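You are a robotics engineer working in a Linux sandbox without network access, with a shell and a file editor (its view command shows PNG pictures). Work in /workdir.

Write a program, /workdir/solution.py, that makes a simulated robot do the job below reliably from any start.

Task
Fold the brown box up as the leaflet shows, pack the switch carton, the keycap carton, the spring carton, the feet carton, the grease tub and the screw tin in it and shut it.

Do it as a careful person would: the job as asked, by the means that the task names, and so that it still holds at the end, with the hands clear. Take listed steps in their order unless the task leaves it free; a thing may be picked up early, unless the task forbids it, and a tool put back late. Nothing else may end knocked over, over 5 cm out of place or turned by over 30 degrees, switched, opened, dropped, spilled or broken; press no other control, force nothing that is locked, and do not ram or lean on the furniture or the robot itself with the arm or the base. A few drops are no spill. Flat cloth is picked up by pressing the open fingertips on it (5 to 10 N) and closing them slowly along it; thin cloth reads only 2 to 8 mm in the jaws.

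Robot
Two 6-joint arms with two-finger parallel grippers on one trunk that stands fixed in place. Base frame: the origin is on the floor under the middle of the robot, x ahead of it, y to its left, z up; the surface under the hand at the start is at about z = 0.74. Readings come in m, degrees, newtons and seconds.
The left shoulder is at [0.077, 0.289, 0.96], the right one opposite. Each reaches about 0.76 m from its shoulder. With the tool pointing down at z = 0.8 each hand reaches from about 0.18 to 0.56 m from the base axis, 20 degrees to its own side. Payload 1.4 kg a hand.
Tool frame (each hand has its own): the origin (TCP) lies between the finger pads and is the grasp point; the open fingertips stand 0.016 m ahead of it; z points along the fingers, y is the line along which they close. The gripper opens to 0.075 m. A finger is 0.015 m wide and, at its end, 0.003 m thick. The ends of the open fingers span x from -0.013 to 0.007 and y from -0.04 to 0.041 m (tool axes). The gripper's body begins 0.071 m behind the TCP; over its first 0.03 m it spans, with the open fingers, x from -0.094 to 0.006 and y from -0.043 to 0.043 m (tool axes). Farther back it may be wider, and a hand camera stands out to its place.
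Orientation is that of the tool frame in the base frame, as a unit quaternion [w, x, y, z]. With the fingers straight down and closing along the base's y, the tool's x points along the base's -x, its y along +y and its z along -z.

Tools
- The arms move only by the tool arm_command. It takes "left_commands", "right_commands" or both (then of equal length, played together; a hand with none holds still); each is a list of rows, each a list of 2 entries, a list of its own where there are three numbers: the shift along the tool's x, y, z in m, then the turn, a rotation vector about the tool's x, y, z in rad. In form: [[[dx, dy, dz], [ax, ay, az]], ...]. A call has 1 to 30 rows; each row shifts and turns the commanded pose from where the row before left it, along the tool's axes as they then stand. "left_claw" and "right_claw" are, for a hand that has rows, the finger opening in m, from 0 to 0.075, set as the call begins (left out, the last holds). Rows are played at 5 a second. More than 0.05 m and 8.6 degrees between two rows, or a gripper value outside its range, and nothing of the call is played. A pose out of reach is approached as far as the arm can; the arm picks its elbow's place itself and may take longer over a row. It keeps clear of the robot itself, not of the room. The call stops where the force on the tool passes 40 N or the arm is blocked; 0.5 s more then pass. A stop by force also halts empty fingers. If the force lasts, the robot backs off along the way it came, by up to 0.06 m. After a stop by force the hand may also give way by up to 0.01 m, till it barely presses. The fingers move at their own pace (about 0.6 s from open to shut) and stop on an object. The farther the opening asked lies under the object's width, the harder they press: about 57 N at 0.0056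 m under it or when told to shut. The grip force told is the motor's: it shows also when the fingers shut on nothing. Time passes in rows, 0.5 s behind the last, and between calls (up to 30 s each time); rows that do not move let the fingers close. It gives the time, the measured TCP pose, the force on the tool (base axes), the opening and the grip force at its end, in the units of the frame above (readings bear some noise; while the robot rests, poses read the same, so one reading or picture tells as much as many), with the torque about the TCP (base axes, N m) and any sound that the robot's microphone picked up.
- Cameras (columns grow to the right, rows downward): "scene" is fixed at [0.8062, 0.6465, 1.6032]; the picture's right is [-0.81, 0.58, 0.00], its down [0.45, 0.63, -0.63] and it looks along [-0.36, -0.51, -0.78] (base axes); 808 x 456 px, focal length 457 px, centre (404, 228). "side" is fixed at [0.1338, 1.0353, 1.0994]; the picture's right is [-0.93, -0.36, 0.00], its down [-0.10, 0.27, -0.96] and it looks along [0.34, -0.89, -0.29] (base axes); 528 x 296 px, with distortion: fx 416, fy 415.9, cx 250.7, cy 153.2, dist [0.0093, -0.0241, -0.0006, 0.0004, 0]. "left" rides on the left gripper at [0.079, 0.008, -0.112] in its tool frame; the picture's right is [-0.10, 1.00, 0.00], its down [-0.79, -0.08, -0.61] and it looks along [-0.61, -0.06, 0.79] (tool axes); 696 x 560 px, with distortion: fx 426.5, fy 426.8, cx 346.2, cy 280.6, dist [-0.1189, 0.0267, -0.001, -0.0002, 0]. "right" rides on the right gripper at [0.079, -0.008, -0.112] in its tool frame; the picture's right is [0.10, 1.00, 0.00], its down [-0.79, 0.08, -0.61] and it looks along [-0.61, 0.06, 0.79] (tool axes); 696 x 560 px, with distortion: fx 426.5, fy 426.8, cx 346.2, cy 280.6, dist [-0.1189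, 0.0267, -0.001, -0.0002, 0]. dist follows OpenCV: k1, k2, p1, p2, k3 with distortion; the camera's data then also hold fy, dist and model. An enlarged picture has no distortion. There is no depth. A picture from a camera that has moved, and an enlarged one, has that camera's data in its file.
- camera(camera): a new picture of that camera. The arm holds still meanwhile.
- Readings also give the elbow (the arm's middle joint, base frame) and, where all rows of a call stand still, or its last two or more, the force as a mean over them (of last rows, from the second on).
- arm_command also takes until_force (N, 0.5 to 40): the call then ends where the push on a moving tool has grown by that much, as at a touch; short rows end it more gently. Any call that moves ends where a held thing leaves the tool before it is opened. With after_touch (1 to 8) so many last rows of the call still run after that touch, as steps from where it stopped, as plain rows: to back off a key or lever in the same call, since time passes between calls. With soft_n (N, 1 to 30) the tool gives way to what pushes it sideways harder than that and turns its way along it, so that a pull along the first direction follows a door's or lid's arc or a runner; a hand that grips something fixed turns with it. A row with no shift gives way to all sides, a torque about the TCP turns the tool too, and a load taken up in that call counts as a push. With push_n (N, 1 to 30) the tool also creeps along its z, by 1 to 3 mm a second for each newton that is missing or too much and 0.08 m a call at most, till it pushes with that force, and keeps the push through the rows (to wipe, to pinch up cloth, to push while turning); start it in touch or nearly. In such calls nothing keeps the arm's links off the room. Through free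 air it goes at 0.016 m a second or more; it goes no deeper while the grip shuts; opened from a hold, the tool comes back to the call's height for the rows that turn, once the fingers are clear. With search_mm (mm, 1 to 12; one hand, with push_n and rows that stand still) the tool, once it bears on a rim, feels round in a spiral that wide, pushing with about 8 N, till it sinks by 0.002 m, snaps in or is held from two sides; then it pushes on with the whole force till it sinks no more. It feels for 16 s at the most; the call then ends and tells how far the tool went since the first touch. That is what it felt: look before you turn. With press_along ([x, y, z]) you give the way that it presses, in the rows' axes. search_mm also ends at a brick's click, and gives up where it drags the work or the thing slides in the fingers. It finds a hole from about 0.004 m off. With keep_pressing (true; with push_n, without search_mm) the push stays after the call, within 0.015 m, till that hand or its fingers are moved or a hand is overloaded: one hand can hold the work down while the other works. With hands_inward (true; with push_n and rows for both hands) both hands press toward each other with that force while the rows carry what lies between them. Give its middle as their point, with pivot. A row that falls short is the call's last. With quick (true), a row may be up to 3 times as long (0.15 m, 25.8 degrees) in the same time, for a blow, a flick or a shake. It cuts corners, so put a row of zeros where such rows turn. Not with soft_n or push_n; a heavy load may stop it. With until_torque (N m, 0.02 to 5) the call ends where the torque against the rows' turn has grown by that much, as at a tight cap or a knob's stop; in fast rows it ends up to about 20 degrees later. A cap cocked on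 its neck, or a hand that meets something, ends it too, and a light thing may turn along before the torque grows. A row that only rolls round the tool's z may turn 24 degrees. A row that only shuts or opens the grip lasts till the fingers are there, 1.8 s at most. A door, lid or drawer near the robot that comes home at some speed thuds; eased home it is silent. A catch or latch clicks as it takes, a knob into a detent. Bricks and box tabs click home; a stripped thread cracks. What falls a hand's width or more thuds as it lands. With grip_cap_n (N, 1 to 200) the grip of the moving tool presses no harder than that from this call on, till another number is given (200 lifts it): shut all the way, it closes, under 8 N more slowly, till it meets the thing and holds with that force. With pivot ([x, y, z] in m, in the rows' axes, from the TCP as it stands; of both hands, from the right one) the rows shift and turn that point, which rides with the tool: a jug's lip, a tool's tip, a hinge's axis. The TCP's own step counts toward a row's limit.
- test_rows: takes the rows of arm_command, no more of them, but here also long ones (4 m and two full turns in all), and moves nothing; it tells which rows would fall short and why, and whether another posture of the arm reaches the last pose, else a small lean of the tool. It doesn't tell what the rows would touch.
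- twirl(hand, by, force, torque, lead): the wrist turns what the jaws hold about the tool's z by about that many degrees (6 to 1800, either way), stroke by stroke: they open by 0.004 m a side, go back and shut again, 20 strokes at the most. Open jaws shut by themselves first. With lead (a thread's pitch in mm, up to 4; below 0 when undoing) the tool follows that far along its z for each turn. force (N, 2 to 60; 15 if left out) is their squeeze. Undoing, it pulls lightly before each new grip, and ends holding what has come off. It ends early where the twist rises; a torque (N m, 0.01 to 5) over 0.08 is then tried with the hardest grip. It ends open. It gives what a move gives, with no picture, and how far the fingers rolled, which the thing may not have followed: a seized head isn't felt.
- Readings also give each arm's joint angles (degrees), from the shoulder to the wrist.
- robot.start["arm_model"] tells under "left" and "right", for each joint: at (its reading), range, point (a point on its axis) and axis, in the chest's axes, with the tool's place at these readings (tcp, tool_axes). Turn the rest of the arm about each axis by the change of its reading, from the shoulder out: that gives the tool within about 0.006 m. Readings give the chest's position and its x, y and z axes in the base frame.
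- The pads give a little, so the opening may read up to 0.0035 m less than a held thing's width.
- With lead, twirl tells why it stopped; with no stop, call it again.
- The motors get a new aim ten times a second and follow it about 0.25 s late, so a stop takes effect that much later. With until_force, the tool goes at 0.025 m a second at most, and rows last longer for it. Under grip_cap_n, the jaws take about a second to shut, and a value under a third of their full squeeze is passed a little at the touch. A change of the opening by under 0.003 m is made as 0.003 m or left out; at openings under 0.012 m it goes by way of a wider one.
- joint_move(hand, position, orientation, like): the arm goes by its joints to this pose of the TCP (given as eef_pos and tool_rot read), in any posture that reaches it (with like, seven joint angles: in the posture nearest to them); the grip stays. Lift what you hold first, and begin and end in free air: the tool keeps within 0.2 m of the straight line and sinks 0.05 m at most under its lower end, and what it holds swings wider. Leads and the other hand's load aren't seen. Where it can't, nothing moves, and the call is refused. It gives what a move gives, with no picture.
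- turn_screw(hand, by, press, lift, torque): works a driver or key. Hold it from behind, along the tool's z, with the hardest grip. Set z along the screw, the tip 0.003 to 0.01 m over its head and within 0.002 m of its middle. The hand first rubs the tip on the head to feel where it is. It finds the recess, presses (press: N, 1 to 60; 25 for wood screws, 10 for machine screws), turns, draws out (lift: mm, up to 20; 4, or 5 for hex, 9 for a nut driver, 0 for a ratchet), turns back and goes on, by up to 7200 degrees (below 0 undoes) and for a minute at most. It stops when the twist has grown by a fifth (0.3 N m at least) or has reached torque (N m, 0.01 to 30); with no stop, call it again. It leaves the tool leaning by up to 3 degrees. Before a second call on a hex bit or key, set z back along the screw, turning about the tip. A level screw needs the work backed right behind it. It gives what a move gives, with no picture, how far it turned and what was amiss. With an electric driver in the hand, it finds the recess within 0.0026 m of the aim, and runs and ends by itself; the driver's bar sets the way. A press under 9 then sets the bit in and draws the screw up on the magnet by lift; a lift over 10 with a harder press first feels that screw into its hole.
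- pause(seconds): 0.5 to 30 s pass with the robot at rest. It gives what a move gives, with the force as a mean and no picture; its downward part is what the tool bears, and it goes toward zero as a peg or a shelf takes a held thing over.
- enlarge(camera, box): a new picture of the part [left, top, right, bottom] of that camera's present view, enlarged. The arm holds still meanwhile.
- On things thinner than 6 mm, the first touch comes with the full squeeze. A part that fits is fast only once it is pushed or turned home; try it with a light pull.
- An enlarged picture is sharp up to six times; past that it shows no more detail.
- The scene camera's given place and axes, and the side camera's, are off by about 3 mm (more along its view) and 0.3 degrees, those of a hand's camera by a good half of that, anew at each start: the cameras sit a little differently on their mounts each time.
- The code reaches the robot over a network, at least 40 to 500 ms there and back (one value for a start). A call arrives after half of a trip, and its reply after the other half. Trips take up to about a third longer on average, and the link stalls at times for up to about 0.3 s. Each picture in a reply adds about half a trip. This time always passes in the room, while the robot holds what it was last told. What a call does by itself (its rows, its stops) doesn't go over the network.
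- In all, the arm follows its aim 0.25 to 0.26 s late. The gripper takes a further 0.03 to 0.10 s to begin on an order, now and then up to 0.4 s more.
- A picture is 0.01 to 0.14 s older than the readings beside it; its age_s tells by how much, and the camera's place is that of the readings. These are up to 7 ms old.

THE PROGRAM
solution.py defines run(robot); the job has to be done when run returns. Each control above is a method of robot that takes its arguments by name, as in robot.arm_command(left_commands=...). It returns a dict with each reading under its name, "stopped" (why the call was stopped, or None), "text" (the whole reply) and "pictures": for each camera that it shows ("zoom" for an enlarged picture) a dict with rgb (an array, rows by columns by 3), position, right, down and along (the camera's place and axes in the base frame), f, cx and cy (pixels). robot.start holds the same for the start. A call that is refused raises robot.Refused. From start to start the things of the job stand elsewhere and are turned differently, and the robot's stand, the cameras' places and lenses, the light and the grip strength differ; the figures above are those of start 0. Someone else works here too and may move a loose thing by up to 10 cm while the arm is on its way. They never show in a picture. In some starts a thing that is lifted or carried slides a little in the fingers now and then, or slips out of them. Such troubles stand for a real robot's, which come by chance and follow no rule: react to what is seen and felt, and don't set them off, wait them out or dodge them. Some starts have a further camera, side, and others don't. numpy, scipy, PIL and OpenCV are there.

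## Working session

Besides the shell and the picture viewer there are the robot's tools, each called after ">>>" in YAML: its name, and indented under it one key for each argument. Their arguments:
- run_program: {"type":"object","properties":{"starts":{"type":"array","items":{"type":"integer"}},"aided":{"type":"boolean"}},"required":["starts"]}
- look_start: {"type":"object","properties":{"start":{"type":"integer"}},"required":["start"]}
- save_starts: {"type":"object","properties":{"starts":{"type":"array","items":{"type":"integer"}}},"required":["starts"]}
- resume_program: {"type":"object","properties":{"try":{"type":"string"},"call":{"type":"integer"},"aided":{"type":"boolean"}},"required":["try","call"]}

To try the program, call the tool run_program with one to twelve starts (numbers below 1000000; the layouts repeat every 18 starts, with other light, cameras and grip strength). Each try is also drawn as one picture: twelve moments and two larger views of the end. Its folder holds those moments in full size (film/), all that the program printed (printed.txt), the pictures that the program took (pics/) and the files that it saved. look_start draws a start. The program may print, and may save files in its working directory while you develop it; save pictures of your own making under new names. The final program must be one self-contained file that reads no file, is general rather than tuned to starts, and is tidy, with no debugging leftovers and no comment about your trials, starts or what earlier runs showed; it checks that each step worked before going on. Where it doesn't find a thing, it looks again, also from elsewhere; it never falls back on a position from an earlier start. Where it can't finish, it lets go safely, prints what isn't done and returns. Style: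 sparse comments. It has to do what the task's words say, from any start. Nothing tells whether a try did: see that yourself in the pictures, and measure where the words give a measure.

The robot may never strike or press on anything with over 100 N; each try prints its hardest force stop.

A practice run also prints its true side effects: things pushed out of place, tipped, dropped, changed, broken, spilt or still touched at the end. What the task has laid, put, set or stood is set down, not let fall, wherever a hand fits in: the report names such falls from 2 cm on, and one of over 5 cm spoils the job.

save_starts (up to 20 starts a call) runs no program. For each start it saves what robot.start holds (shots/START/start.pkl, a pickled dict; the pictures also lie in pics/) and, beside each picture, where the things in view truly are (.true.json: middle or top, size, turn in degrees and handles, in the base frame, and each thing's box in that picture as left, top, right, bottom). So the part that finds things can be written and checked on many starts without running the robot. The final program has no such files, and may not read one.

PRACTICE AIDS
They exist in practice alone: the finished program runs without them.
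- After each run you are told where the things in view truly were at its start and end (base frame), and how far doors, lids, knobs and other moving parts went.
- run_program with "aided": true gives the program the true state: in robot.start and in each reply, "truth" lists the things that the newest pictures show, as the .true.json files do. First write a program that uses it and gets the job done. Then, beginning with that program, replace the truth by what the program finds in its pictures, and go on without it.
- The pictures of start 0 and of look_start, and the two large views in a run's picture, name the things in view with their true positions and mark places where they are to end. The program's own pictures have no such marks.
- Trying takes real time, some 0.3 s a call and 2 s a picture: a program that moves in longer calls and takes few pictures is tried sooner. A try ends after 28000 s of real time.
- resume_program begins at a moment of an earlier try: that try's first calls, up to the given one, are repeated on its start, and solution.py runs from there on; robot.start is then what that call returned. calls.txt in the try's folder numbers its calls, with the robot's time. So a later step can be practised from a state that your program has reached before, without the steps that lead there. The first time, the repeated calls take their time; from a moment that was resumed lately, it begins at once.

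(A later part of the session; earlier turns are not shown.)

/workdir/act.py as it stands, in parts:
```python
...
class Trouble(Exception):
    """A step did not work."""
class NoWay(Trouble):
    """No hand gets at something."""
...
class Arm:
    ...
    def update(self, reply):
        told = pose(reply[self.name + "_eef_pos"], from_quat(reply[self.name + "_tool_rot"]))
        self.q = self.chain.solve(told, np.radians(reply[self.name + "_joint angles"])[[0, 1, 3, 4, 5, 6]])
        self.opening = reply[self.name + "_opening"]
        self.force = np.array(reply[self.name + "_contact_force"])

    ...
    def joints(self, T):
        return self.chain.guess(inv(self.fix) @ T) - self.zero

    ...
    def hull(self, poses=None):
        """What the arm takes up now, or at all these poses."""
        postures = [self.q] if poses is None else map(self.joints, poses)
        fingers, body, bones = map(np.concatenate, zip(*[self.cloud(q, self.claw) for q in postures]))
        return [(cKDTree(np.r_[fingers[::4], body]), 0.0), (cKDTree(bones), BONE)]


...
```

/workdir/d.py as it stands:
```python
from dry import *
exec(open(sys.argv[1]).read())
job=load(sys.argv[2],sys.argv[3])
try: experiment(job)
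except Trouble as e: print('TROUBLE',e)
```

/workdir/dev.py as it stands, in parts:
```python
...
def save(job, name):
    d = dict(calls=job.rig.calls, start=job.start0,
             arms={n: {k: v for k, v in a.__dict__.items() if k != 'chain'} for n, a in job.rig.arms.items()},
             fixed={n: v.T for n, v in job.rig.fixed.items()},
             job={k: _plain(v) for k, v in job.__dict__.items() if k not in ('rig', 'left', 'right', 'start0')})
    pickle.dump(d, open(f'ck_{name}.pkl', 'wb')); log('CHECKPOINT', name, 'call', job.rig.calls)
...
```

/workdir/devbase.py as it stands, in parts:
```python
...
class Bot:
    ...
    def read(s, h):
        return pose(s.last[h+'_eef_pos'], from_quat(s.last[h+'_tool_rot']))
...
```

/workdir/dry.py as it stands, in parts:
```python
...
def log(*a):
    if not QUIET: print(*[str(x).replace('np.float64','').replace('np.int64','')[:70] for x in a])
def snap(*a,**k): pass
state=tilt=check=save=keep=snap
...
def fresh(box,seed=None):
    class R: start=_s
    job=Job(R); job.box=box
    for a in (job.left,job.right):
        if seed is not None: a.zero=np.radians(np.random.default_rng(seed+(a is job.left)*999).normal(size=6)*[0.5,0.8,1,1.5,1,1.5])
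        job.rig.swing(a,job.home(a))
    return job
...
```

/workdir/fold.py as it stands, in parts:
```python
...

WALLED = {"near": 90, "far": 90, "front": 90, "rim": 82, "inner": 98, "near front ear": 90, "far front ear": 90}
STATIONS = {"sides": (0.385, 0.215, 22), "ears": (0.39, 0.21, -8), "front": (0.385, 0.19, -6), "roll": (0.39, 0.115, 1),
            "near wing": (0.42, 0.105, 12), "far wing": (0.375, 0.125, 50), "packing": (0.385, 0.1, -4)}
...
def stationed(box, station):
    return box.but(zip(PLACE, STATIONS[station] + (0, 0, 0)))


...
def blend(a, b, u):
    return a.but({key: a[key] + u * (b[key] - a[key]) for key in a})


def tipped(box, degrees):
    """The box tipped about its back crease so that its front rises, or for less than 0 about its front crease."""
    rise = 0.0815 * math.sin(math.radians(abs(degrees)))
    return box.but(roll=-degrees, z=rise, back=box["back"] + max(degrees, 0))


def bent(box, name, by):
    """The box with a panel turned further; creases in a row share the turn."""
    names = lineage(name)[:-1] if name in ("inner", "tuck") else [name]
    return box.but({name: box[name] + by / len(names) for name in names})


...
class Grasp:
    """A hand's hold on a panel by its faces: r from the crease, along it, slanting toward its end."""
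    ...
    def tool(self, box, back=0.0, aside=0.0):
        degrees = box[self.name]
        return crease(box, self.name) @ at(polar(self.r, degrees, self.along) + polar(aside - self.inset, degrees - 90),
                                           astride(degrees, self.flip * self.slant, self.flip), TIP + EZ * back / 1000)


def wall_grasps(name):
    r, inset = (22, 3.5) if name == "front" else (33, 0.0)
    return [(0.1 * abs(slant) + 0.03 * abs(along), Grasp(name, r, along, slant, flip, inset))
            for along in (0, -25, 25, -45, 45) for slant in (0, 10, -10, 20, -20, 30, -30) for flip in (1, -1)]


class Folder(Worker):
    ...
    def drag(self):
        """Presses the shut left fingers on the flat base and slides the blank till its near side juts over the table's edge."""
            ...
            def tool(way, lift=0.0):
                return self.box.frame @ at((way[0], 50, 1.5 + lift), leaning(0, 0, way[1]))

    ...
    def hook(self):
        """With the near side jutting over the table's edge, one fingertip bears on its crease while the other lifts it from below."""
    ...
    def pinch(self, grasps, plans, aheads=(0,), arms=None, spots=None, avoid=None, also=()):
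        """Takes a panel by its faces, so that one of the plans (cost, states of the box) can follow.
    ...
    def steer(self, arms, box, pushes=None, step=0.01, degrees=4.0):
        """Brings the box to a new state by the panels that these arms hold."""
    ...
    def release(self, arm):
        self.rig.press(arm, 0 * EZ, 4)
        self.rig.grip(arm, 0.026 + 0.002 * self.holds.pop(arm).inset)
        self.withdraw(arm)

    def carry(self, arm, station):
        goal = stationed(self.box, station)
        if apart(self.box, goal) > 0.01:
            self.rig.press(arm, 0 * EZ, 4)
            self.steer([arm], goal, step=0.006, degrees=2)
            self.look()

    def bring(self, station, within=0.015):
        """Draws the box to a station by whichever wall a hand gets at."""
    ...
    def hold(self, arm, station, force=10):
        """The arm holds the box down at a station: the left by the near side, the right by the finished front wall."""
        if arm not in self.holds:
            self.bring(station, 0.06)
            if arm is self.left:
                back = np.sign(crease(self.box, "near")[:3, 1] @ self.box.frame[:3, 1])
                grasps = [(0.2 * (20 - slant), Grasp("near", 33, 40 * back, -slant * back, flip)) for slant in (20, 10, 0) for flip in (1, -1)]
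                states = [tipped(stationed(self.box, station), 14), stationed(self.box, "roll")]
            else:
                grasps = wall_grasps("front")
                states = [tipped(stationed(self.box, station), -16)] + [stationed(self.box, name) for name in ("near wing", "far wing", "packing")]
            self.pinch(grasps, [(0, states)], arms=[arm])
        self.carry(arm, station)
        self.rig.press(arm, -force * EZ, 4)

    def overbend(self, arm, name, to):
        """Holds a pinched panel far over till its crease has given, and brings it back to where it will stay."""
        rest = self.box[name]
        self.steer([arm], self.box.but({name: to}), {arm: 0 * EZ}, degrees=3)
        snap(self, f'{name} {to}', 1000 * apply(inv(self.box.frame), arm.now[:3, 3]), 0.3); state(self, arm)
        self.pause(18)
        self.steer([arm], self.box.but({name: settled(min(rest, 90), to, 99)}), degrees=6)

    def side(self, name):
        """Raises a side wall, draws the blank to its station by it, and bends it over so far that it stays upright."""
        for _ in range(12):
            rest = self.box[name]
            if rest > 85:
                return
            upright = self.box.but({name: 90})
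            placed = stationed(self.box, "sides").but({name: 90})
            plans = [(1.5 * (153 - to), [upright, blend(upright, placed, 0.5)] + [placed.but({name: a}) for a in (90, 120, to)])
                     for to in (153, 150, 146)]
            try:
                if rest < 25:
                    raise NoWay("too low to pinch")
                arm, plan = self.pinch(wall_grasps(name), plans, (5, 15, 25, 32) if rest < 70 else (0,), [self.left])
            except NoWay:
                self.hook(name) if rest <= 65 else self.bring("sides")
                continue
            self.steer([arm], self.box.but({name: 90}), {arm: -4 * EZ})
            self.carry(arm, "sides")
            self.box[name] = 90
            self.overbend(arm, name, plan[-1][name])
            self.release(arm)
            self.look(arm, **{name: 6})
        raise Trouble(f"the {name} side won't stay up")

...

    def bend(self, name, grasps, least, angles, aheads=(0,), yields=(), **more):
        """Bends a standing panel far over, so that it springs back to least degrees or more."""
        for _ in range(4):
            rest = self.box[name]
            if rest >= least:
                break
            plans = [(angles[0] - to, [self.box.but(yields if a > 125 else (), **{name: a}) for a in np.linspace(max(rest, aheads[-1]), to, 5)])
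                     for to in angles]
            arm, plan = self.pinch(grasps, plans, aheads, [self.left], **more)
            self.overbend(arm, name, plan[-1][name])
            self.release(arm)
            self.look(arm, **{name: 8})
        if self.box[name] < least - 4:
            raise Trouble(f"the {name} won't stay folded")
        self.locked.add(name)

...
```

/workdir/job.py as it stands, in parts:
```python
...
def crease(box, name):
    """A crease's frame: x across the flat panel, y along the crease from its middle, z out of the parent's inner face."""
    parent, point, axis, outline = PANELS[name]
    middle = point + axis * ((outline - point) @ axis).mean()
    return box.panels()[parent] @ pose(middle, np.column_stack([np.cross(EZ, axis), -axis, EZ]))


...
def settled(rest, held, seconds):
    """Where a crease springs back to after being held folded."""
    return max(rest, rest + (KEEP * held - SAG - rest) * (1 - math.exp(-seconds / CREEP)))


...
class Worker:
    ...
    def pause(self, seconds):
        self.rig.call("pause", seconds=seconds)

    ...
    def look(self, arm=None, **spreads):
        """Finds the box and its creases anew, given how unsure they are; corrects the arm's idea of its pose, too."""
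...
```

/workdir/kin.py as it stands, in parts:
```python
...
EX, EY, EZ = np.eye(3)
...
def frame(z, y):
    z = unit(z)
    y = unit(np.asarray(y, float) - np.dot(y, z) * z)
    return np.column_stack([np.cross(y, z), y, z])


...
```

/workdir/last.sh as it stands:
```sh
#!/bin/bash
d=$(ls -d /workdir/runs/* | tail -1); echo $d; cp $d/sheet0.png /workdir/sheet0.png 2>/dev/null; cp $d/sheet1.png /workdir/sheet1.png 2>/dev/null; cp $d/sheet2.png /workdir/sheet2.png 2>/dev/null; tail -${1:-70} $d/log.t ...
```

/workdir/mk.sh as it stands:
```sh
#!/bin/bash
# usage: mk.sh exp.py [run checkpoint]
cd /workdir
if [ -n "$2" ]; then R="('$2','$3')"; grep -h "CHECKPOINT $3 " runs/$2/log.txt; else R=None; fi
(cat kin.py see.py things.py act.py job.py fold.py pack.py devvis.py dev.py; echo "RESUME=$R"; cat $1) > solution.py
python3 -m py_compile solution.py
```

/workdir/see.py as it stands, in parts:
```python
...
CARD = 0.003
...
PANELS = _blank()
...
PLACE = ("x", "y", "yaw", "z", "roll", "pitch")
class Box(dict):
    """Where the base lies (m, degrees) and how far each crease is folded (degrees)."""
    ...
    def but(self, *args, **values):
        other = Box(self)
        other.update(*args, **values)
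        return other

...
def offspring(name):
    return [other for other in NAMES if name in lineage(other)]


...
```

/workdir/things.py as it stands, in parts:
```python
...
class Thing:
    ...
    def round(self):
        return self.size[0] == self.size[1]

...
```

```bash
cd /workdir && ./last.sh 60 150
```

```text
/workdir/runs/058_start0
choose the base left (0, 0) -7.5 of 24
     left tip [-73.5  34.9  -0.4] lag [-4.6 -1.8 -1.9] push [ -4.6  -0.9 -11. ] F [ 4.5  0.3 10.5] open 0.0 grip 39.8
look 48 0.76/251 0.77/90 [ 0.1 -0.  -0.8] err -10.1 9.9 1.7 
CHECKPOINT dragged call 48
choose the near side's edge left (-30, 10, 1, 46) -19.2 of 279
look 52 0.78/305 0.87/107 [0.6 0.2 0.6] err -10.3 9.8 1.7 near=-1/0
      in [-4.   1.1] out [ 59.1 -19.3] open 66.3 grip 1.0 F [-1.3 -0.2  8.7]
      in [0.3 1.5] out [ 49.2 -13.5] open 51.2 grip 11.2 F [-3.4  2.9 12.8]
[0] shut | x 0.3921 y 0.2007 yaw -13.3 z 0.741 tilt 0 near=2
      in [0.8 2. ] out [50.6  5.6] open 49.9 grip 5.1 F [-2.8  0.9  9.9]
[1] 93 | x 0.3923 y 0.2008 yaw -13.2 z 0.741 tilt 0 near=23
      in [2.5 5.9] out [42.3 25. ] open 44.2 grip 15.4 F [-0.4  1.7 11.6]
[2] 115 | x 0.3927 y 0.2007 yaw -13.2 z 0.741 tilt 0 near=46
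      in [ 1.8 14.3] out [26.1 40.1] open 35.4 grip 8.1 F [-0.6  0.2 12.2]
[3] 136 | x 0.3927 y 0.2007 yaw -13.2 z 0.741 tilt 0 near=73
      in [ 1.9 20.2] out [21.6 41.4] open 28.9 grip 8.3 F [ 2.   0.3 13.1]
look 74 0.74/291 0.82/67 [ 2.  -0.7  1.1] err -10.1 9.7 1.8 near=38/38
[4] end | x 0.3931 y 0.1998 yaw -13.1 z 0.741 tilt 0 near=38
CHECKPOINT hooked call 75
```

```bash
cd /workdir && python3 - <<'EOF'
s=open('fold.py').read()
a=s.index('def tipped(box, degrees):'); b=s.index('def bent(box, name, by):')
s=s[:a]+'''def tipped(box, degrees, hinge="back"):
    """The box tipped about a crease so that its front rises, or for less than 0 about its front crease."""
    rise = PANELS[hinge][1][1] * math.sin(math.radians(abs(degrees)))
    return box.but({hinge: box[hinge] + max(degrees, 0)}, roll=-degrees, z=rise)


'''+s[b:]
open('fold.py','w').write(s)
EOF
cat > t30.py <<'EOF'
import dry
from dry import *
dry.QUIET=True
name='far front ear'
for st,T in itertools.product([(0.385,0.21,-10),(0.38,0.21,-20),(0.375,0.21,-28)],(14,22)):
  job=fresh(Box(near=88,x=st[0],y=st[1],yaw=st[2])); flat=job.box; self=job; arm=job.right; tip=tipped(flat,T,'lid')
  back = np.sign(crease(flat, "near")[:3, 1] @ flat.frame[:3, 1])
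  for slant,flip in itertools.product((20,10,0,-10),(1,-1)):
      g=Grasp("near", 33, 40 * back, -slant * back, flip)
      if min(job.left.room(job.left.joints(g.tool(b))) for b in (flat,tip))>3 and job.gap(job.left,job.left.joints(g.tool(flat)),0.003,flat,('near',),[])>0.003: break
  else: print(st,'no left'); continue
  avoid=job.left.hull([g.tool(tip)])
  out=[]
  for r,slant,flip,ahead in itertools.product((38,),range(-35,6,5),(-1,),(10,20,30)):
      G=Grasp(name,r,0,slant,flip)
      turned,sine=tip.but({name:ahead}),math.sin(math.radians(ahead))
      keys=[(G.tool(turned,b,0.5*(r+60)*sine),0.024+0.0004*ahead,tip) for b in (40,0)]
      ev=lambda keys:(min(arm.room(arm.joints(T)) for T,_,_ in keys),min(job.gap(arm,arm.joints(T),o,b,(name,),avoid) for T,o,b in keys))
      room,gap=ev(keys)
      if room<3 or gap<0.003: continue
      for th,e in itertools.product((65,75,85),(10,25,40)):
          end=tip.but({name:e,'far':th}); 
          ks=[(G.tool(b),CARD,b) for b in (blend(turned,end,u) for u in (0.5,1))]
          r2,g2=ev(ks)
          if r2>3 and g2>0.003: out.append((round(min(room,r2)),round(1000*min(gap,g2)),slant,flip,ahead,th,e))
  print(st,T,str(g).replace('np.float64',''),len(out), sorted(out,key=lambda o:-min(o[0],15)-1.5*min(o[1],10)-0.4*o[5]+0.2*o[4])[:3])
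EOF
timeout 560 python3 t30.py
```

```text
(0.385, 0.21, -10) 14 (33, (-40.0), (20.0), -1) 42 [(16, 11, -10, -1, 20, 75, 25), (20, 5, -10, -1, 10, 85, 10), (20, 5, -10, -1, 10, 85, 25)]
(0.385, 0.21, -10) 22 (33, (-40.0), (10.0), -1) 79 [(16, 22, -10, -1, 10, 85, 10), (16, 23, -10, -1, 10, 85, 25), (21, 21, -5, -1, 10, 85, 10)]
(0.38, 0.21, -20) 14 (33, (-40.0), (-0.0), 1) 52 [(24, 15, -15, -1, 30, 85, 10), (24, 15, -15, -1, 30, 85, 25), (19, 9, -20, -1, 30, 85, 10)]
(0.38, 0.21, -20) 22 (33, (-40.0), (-0.0), 1) 159 [(18, 22, -25, -1, 10, 85, 10), (18, 23, -25, -1, 10, 85, 25), (16, 16, -25, -1, 10, 85, 40)]
(0.375, 0.21, -28) 14 (33, (-40.0), (-0.0), 1) 52 [(34, 15, -15, -1, 30, 85, 10), (34, 15, -15, -1, 30, 85, 25), (31, 9, -20, -1, 30, 85, 10)]
(0.375, 0.21, -28) 22 (33, (-40.0), (-0.0), 1) 213 [(20, 18, -35, -1, 10, 85, 10), (18, 18, -35, -1, 10, 85, 25), (15, 18, -35, -1, 10, 85, 40)]
```

```bash
cd /workdir && python3 - <<'EOF'
s=open('fold.py').read()
a=s.index('    def side(self, name):'); b=s.index('    def bend(self, name')
new='''    def lever(self):
        """The left hand tips the blank, so that the right can take the flat far side by its front ear and turn it up."""
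        left, right, ear = self.left, self.right, "far front ear"
        self.hold(left, "ears", 0)
        flat = self.box
        self.steer([left], tipped(flat, 21, "lid"), degrees=2)
        self.look(roll=3, pitch=2, z=0.004, front=3, back=3, lid=3, far=3, **{ear: 3})
        grasps = [(0.1 * abs(slant + 10), Grasp(ear, 38, 0, slant, flip)) for slant in range(-30, 11, 5) for flip in (1, -1)]
        plans = [(0.5 * (85 - to) + 0.1 * by, [self.box.but({ear: by}, far=a) for a in (to / 2, to)]) for to in (85, 75, 65) for by in (10, 25)]
        up = self.pinch(grasps, plans, (10, 20, 30), [right])[1][-1]
        self.steer([right], self.box.but({ear: up[ear]}, far=up["far"]), degrees=3)
        snap(self, 'far up', size=0.4); state(self, left); state(self, right)
        self.pause(12)
        self.steer([right], self.box.but({ear: settled(0, up[ear], 99)}, far=settled(0, up["far"], 14)))
        self.release(right)
        self.rest(right)
        self.steer([left], self.box.but({key: flat[key] for key in PLACE}, back=0, lid=5), degrees=3)
        self.release(left)
        self.look(left, far=8, lid=5, **{ear: 5})

    def side(self, name):
        """Raises a side wall and bends it over so far that it stays upright."""
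        for _ in range(8):
            rest = self.box[name]
            if rest > 83:
                return
            upright = self.box.but({name: 90})
            placed = stationed(upright, "near side" if name == "near" else "ears")
            plans = [(1.5 * (153 - to), [upright, blend(upright, placed, 0.5)] + [placed.but({name: a}) for a in (90, 120, to)])
                     for to in (153, 150, 146)]
            try:
                if rest < 25:
                    raise NoWay("too low to pinch")
                arm, plan = self.pinch(wall_grasps(name), plans, (5, 15, 25, 32) if rest < 70 else (0,), [self.left])
            except NoWay:
                if rest > 60:
                    self.bring("near side" if name == "near" else "ears")
                elif name == "near":
                    self.drag()
                    self.hook()
                else:
                    self.lever()
                continue
            self.steer([arm], self.box.but({name: 90}), {arm: -4 * EZ})
            self.carry(arm, "near side" if name == "near" else "ears")
            self.box[name] = 90
            self.overbend(arm, name, plan[-1][name])
            self.release(arm)
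            # The flat front and back have pushed the ears outward.
            ears = offspring(name)[1:]
            self.box.update({ear: -10 for ear in ears})
            self.look(arm, **{crease: 5 for crease in [name] + ears})
        raise Trouble(f"the {name} side won't stay up")

    def sides(self):
        self.side("near")
        save(self, 'near')
        self.side("far")

'''
s=s[:a]+new+s[b:]
s=s.replace('STATIONS = {"sides": (0.385, 0.215, 22), "ears": (0.39, 0.21, -8),','STATIONS = {"near side": (0.385, 0.215, 22), "ears": (0.388, 0.21, -10),')
s=s.replace('''states = [tipped(stationed(self.box, station), 14), stationed(self.box, "roll")]''','''states = [tipped(stationed(self.box, station), 21, "lid"), stationed(self.box, "roll")]''')
open('fold.py','w').write(s)
EOF
cat > h1.py <<'EOF'
def experiment(job):
    job.sides()
    snap(job,'end'); job.first=2; save(job,'1')
EOF
python3 d.py h1.py 058_start0 hooked; ./mk.sh h1.py 058_start0 hooked
```

```text
    left ((33, -45, 30, 1), 5, [{'x': (0.38292474 [25 21 47 30 14 22 16] -15:platform -17:platform -0:card/fingers -0:card/fingers -0:card/fingers -0:card/fingers -11:card/bones
    left ((33, -45, 30, 1), 15, [{'x': (0.3829247 [26 22 47 30 14 22 16] -5:platform 0:platform -0:card/fingers -0:card/fingers -0:card/fingers -0:card/fingers -11:card/bones
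    left ((33, -45, 30, 1), 25, [{'x': (0.3829247 [29 26 47 30 14 22 16] 9 10 -0:card/fingers -0:card/fingers -0:card/fingers -0:card/fingers -11:card/bones
    left ((33, -45, 30, 1), 32, [{'x': (0.3829247 [32 29 47 30 14 22 16] 20 12 -0:card/fingers -0:card/fingers -0:card/fingers -0:card/fingers -11:card/bones
    left ((33, -45, 30, 1), 5, [{'x': (0.38292474 [25 21 47 30 14 22 20] -15:platform -17:platform -0:card/fingers -0:card/fingers -0:card/fingers -0:card/fingers -2:body/table
    left ((33, -45, 30, 1), 15, [{'x': (0.3829247 [26 22 47 30 14 22 20] -5:platform 0:platform -0:card/fingers -0:card/fingers -0:card/fingers -0:card/fingers -2:body/table
    left ((33, -45, 30, 1), 25, [{'x': (0.3829247 [29 26 47 30 14 22 20] 9 10 -0:card/fingers -0:card/fingers -0:card/fingers -0:card/fingers -2:body/table
    left ((33, -45, 30, 1), 32, [{'x': (0.3829247 [32 29 47 30 14 22 20] 20 12 -0:card/fingers -0:card/fingers -0:card/fingers -0:card/fingers -2:body/table
choose the base left (0, 0) -7.5 of 24
      route left 26 rows, direct 22 0.7 s
choose the near side's edge left (0, 0, 1, 46) -29.4 of 332
      route left 25 rows, direct 24 0.5 s
choose the near panel left ((33, -45, 20, -1), 32, [{'x': np.float6 19.9 of 67
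      route left 30 rows, direct 28 0.7 s
choose the near panel left ((33, 0, 0, -1), 0, [{'x': 0.3865, 'y':  -7.5 of 93
      route left 13 rows, direct 8 0.3 s
      route left 18 rows, direct 17 0.4 s
choose the near panel left ((33, (-40.0), (-0.0 -3.5 of 4
      route left 15 rows, direct 14 0.3 s
choose the far front ear panel right ((38, 0, -10, -1), 10, [{'x': 0.388, 'y' -4.0 of 90
      route right 19 rows, direct 18 0.4 s
      route right 14 rows, direct 13 0.3 s
    left ((33, -45, -30, -1), 32, [{'x': 0.388, 'y': 0.21,  [-6  6 27 27 27 37 10] 35 13 2:card/fingers 2:card/fingers 2:card/fingers 2:card/fingers -14:body/table
    left ((33, -45, -30, -1), 32, [{'x': 0.388, 'y': 0.21,  [-6  6 27 27 27 37 17] 35 13 2:card/fingers 2:card/fingers 2:card/fingers 2:card/fingers -10:body/table
    left ((33, -45, -30, -1), 32, [{'x': 0.388, 'y': 0.21,  [-6  6 27 27 27 37 26] 35 13 2:card/fingers 2:card/fingers 2:card/fingers 2:card/fingers -5:body/table
    left ((33, -45, -20, 1), 32, [{'x': 0.388, 'y': 0.21, ' [-8  1 27 27 27 37 -3] 36 17 13 13 13 13 6:card/body
    left ((33, -45, -20, 1), 32, [{'x': 0.388, 'y': 0.21, ' [-8  1 27 27 27 37  5] 36 17 13 13 13 13 11
    left ((33, -45, -20, 1), 32, [{'x': 0.388, 'y': 0.21, ' [-8  1 27 27 27 37 15] 36 17 13 13 13 13 13
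    left ((33, -45, -20, -1), 32, [{'x': 0.388, 'y': 0.21,  [-8  6 27 27 27 32  4] 39 21 11 11 11 11 -5:body/table
    left ((33, -45, -20, -1), 32, [{'x': 0.388, 'y': 0.21,  [-8  6 27 27 27 32 11] 39 21 11 11 11 11 -0:card/body
choose the near panel left ((33, (-40.0), (-0.0 -3.5 of 4
      route left 2 rows, direct 1 0.0 s
choose the far front ear panel right ((38, 0, -10, -1), 10, [{'x': 0.388, 'y' -4.0 of 123
      route right 25 rows, direct 12 0.7 s
      route right 14 rows, direct 13 0.3 s
    left ((33, -45, -30, -1), 32, [{'x': 0.388, 'y': 0.21,  [-6  6 27 27 27 37 10] 35 13 2:card/fingers 2:card/fingers 2:card/fingers 2:card/fingers -14:body/table
    left ((33, -45, -30, -1), 32, [{'x': 0.388, 'y': 0.21,  [-6  6 27 27 27 37 17] 35 13 2:card/fingers 2:card/fingers 2:card/fingers 2:card/fingers -10:body/table
    left ((33, -45, -30, -1), 32, [{'x': 0.388, 'y': 0.21,  [-6  6 27 27 27 37 26] 35 13 2:card/fingers 2:card/fingers 2:card/fingers 2:card/fingers -5:body/table
    left ((33, -45, -20, 1), 32, [{'x': 0.388, 'y': 0.21, ' [-8  1 27 27 27 37 -3] 36 17 13 13 13 13 6:card/body
    left ((33, -45, -20, 1), 32, [{'x': 0.388, 'y': 0.21, ' [-8  1 27 27 27 37  5] 36 17 13 13 13 13 11
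    left ((33, -45, -20, 1), 32, [{'x': 0.388, 'y': 0.21, ' [-8  1 27 27 27 37 15] 36 17 13 13 13 13 13
    left ((33, -45, -20, -1), 32, [{'x': 0.388, 'y': 0.21,  [-8  6 27 27 27 32  4] 39 21 11 11 11 11 -5:body/table
    left ((33, -45, -20, -1), 32, [{'x': 0.388, 'y': 0.21,  [-8  6 27 27 27 32 11] 39 21 11 11 11 11 -0:card/body
choose the near panel left ((33, (-40.0), (-0.0 -3.5 of 4
      route left 2 rows, direct 1 0.0 s
choose the far front ear panel right ((38, 0, -10, -1), 10, [{'x': 0.388, 'y' -4.0 of 123
      route right 16 rows, direct 12 0.5 s
      route right 14 rows, direct 13 0.3 s
    left ((33, -45, -30, -1), 32, [{'x': 0.388, 'y': 0.21,  [-6  6 27 27 27 37 10] 35 13 2:card/fingers 2:card/fingers 2:card/fingers 2:card/fingers -14:body/table
    left ((33, -45, -30, -1), 32, [{'x': 0.388, 'y': 0.21,  [-6  6 27 27 27 37 17] 35 13 2:card/fingers 2:card/fingers 2:card/fingers 2:card/fingers -10:body/table
    left ((33, -45, -30, -1), 32, [{'x': 0.388, 'y': 0.21,  [-6  6 27 27 27 37 26] 35 13 2:card/fingers 2:card/fingers 2:card/fingers 2:card/fingers -5:body/table
    left ((33, -45, -20, 1), 32, [{'x': 0.388, 'y': 0.21, ' [-8  1 27 27 27 37 -3] 36 17 13 13 13 13 6:card/body
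    left ((33, -45, -20, 1), 32, [{'x': 0.388, 'y': 0.21, ' [-8  1 27 27 27 37  5] 36 17 13 13 13 13 11
    left ((33, -45, -20, 1), 32, [{'x': 0.388, 'y': 0.21, ' [-8  1 27 27 27 37 15] 36 17 13 13 13 13 13
    left ((33, -45, -20, -1), 32, [{'x': 0.388, 'y': 0.21,  [-8  6 27 27 27 32  4] 39 21 11 11 11 11 -5:body/table
    left ((33, -45, -20, -1), 32, [{'x': 0.388, 'y': 0.21,  [-8  6 27 27 27 32 11] 39 21 11 11 11 11 -0:card/body
choose the near panel left ((33, (-40.0), (-0.0 -3.5 of 4
      route left 2 rows, direct 1 0.0 s
choose the far front ear panel right ((38, 0, -10, -1), 10, [{'x': 0.388, 'y' -4.0 of 123
      route right 20 rows, direct 12 0.6 s
      route right 14 rows, direct 13 0.2 s
    left ((33, -45, -30, -1), 32, [{'x': 0.388, 'y': 0.21,  [-6  6 27 27 27 37 10] 35 13 2:card/fingers 2:card/fingers 2:card/fingers 2:card/fingers -14:body/table
    left ((33, -45, -30, -1), 32, [{'x': 0.388, 'y': 0.21,  [-6  6 27 27 27 37 17] 35 13 2:card/fingers 2:card/fingers 2:card/fingers 2:card/fingers -10:body/table
    left ((33, -45, -30, -1), 32, [{'x': 0.388, 'y': 0.21,  [-6  6 27 27 27 37 26] 35 13 2:card/fingers 2:card/fingers 2:card/fingers 2:card/fingers -5:body/table
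    left ((33, -45, -20, 1), 32, [{'x': 0.388, 'y': 0.21, ' [-8  1 27 27 27 37 -3] 36 17 13 13 13 13 6:card/body
    left ((33, -45, -20, 1), 32, [{'x': 0.388, 'y': 0.21, ' [-8  1 27 27 27 37  5] 36 17 13 13 13 13 11
    left ((33, -45, -20, 1), 32, [{'x': 0.388, 'y': 0.21, ' [-8  1 27 27 27 37 15] 36 17 13 13 13 13 13
    left ((33, -45, -20, -1), 32, [{'x': 0.388, 'y': 0.21,  [-8  6 27 27 27 32  4] 39 21 11 11 11 11 -5:body/table
    left ((33, -45, -20, -1), 32, [{'x': 0.388, 'y': 0.21,  [-8  6 27 27 27 32 11] 39 21 11 11 11 11 -0:card/body
choose the near panel left ((33, (-40.0), (-0.0 -3.5 of 4
      route left 2 rows, direct 1 0.0 s
choose the far front ear panel right ((38, 0, -10, -1), 10, [{'x': 0.388, 'y' -4.0 of 123
      route right 14 rows, direct 12 0.6 s
      route right 14 rows, direct 13 0.3 s
    left ((33, -45, -30, -1), 32, [{'x': 0.388, 'y': 0.21,  [-6  6 27 27 27 37 10] 35 13 2:card/fingers 2:card/fingers 2:card/fingers 2:card/fingers -14:body/table
    left ((33, -45, -30, -1), 32, [{'x': 0.388, 'y': 0.21,  [-6  6 27 27 27 37 17] 35 13 2:card/fingers 2:card/fingers 2:card/fingers 2:card/fingers -10:body/table
    left ((33, -45, -30, -1), 32, [{'x': 0.388, 'y': 0.21,  [-6  6 27 27 27 37 26] 35 13 2:card/fingers 2:card/fingers 2:card/fingers 2:card/fingers -5:body/table
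    left ((33, -45, -20, 1), 32, [{'x': 0.388, 'y': 0.21, ' [-8  1 27 27 27 37 -3] 36 17 13 13 13 13 6:card/body
    left ((33, -45, -20, 1), 32, [{'x': 0.388, 'y': 0.21, ' [-8  1 27 27 27 37  5] 36 17 13 13 13 13 11
    left ((33, -45, -20, 1), 32, [{'x': 0.388, 'y': 0.21, ' [-8  1 27 27 27 37 15] 36 17 13 13 13 13 13
    left ((33, -45, -20, -1), 32, [{'x': 0.388, 'y': 0.21,  [-8  6 27 27 27 32  4] 39 21 11 11 11 11 -5:body/table
    left ((33, -45, -20, -1), 32, [{'x': 0.388, 'y': 0.21,  [-8  6 27 27 27 32 11] 39 21 11 11 11 11 -0:card/body
choose the near panel left ((33, (-40.0), (-0.0 -3.5 of 4
      route left 2 rows, direct 1 0.0 s
choose the far front ear panel right ((38, 0, -10, -1), 10, [{'x': 0.388, 'y' -4.0 of 123
      route right 17 rows, direct 12 0.6 s
      route right 14 rows, direct 13 0.3 s
    left ((33, -45, -30, -1), 32, [{'x': 0.388, 'y': 0.21,  [-6  6 27 27 27 37 10] 35 13 2:card/fingers 2:card/fingers 2:card/fingers 2:card/fingers -14:body/table
    left ((33, -45, -30, -1), 32, [{'x': 0.388, 'y': 0.21,  [-6  6 27 27 27 37 17] 35 13 2:card/fingers 2:card/fingers 2:card/fingers 2:card/fingers -10:body/table
    left ((33, -45, -30, -1), 32, [{'x': 0.388, 'y': 0.21,  [-6  6 27 27 27 37 26] 35 13 2:card/fingers 2:card/fingers 2:card/fingers 2:card/fingers -5:body/table
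    left ((33, -45, -20, 1), 32, [{'x': 0.388, 'y': 0.21, ' [-8  1 27 27 27 37 -3] 36 17 13 13 13 13 6:card/body
    left ((33, -45, -20, 1), 32, [{'x': 0.388, 'y': 0.21, ' [-8  1 27 27 27 37  5] 36 17 13 13 13 13 11
    left ((33, -45, -20, 1), 32, [{'x': 0.388, 'y': 0.21, ' [-8  1 27 27 27 37 15] 36 17 13 13 13 13 13
    left ((33, -45, -20, -1), 32, [{'x': 0.388, 'y': 0.21,  [-8  6 27 27 27 32  4] 39 21 11 11 11 11 -5:body/table
    left ((33, -45, -20, -1), 32, [{'x': 0.388, 'y': 0.21,  [-8  6 27 27 27 32 11] 39 21 11 11 11 11 -0:card/body
choose the near panel left ((33, (-40.0), (-0.0 -3.5 of 4
      route left 2 rows, direct 1 0.0 s
choose the far front ear panel right ((38, 0, -10, -1), 10, [{'x': 0.388, 'y' -4.0 of 123
      route right 20 rows, direct 12 0.6 s
      route right 14 rows, direct 13 0.3 s
    left ((33, -45, -30, -1), 32, [{'x': 0.388, 'y': 0.21,  [-6  6 27 27 27 37 10] 35 13 2:card/fingers 2:card/fingers 2:card/fingers 2:card/fingers -14:body/table
    left ((33, -45, -30, -1), 32, [{'x': 0.388, 'y': 0.21,  [-6  6 27 27 27 37 17] 35 13 2:card/fingers 2:card/fingers 2:card/fingers 2:card/fingers -10:body/table
    left ((33, -45, -30, -1), 32, [{'x': 0.388, 'y': 0.21,  [-6  6 27 27 27 37 26] 35 13 2:card/fingers 2:card/fingers 2:card/fingers 2:card/fingers -5:body/table
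    left ((33, -45, -20, 1), 32, [{'x': 0.388, 'y': 0.21, ' [-8  1 27 27 27 37 -3] 36 17 13 13 13 13 6:card/body
    left ((33, -45, -20, 1), 32, [{'x': 0.388, 'y': 0.21, ' [-8  1 27 27 27 37  5] 36 17 13 13 13 13 11
    left ((33, -45, -20, 1), 32, [{'x': 0.388, 'y': 0.21, ' [-8  1 27 27 27 37 15] 36 17 13 13 13 13 13
    left ((33, -45, -20, -1), 32, [{'x': 0.388, 'y': 0.21,  [-8  6 27 27 27 32  4] 39 21 11 11 11 11 -5:body/table
    left ((33, -45, -20, -1), 32, [{'x': 0.388, 'y': 0.21,  [-8  6 27 27 27 32 11] 39 21 11 11 11 11 -0:card/body
choose the near panel left ((33, (-40.0), (-0.0 -3.5 of 4
      route left 2 rows, direct 1 0.0 s
choose the far front ear panel right ((38, 0, -10, -1), 10, [{'x': 0.388, 'y' -4.0 of 123
      route right 19 rows, direct 12 0.6 s
      route right 14 rows, direct 13 0.3 s
TROUBLE the far side won't stay up
CHECKPOINT hooked call 75
```

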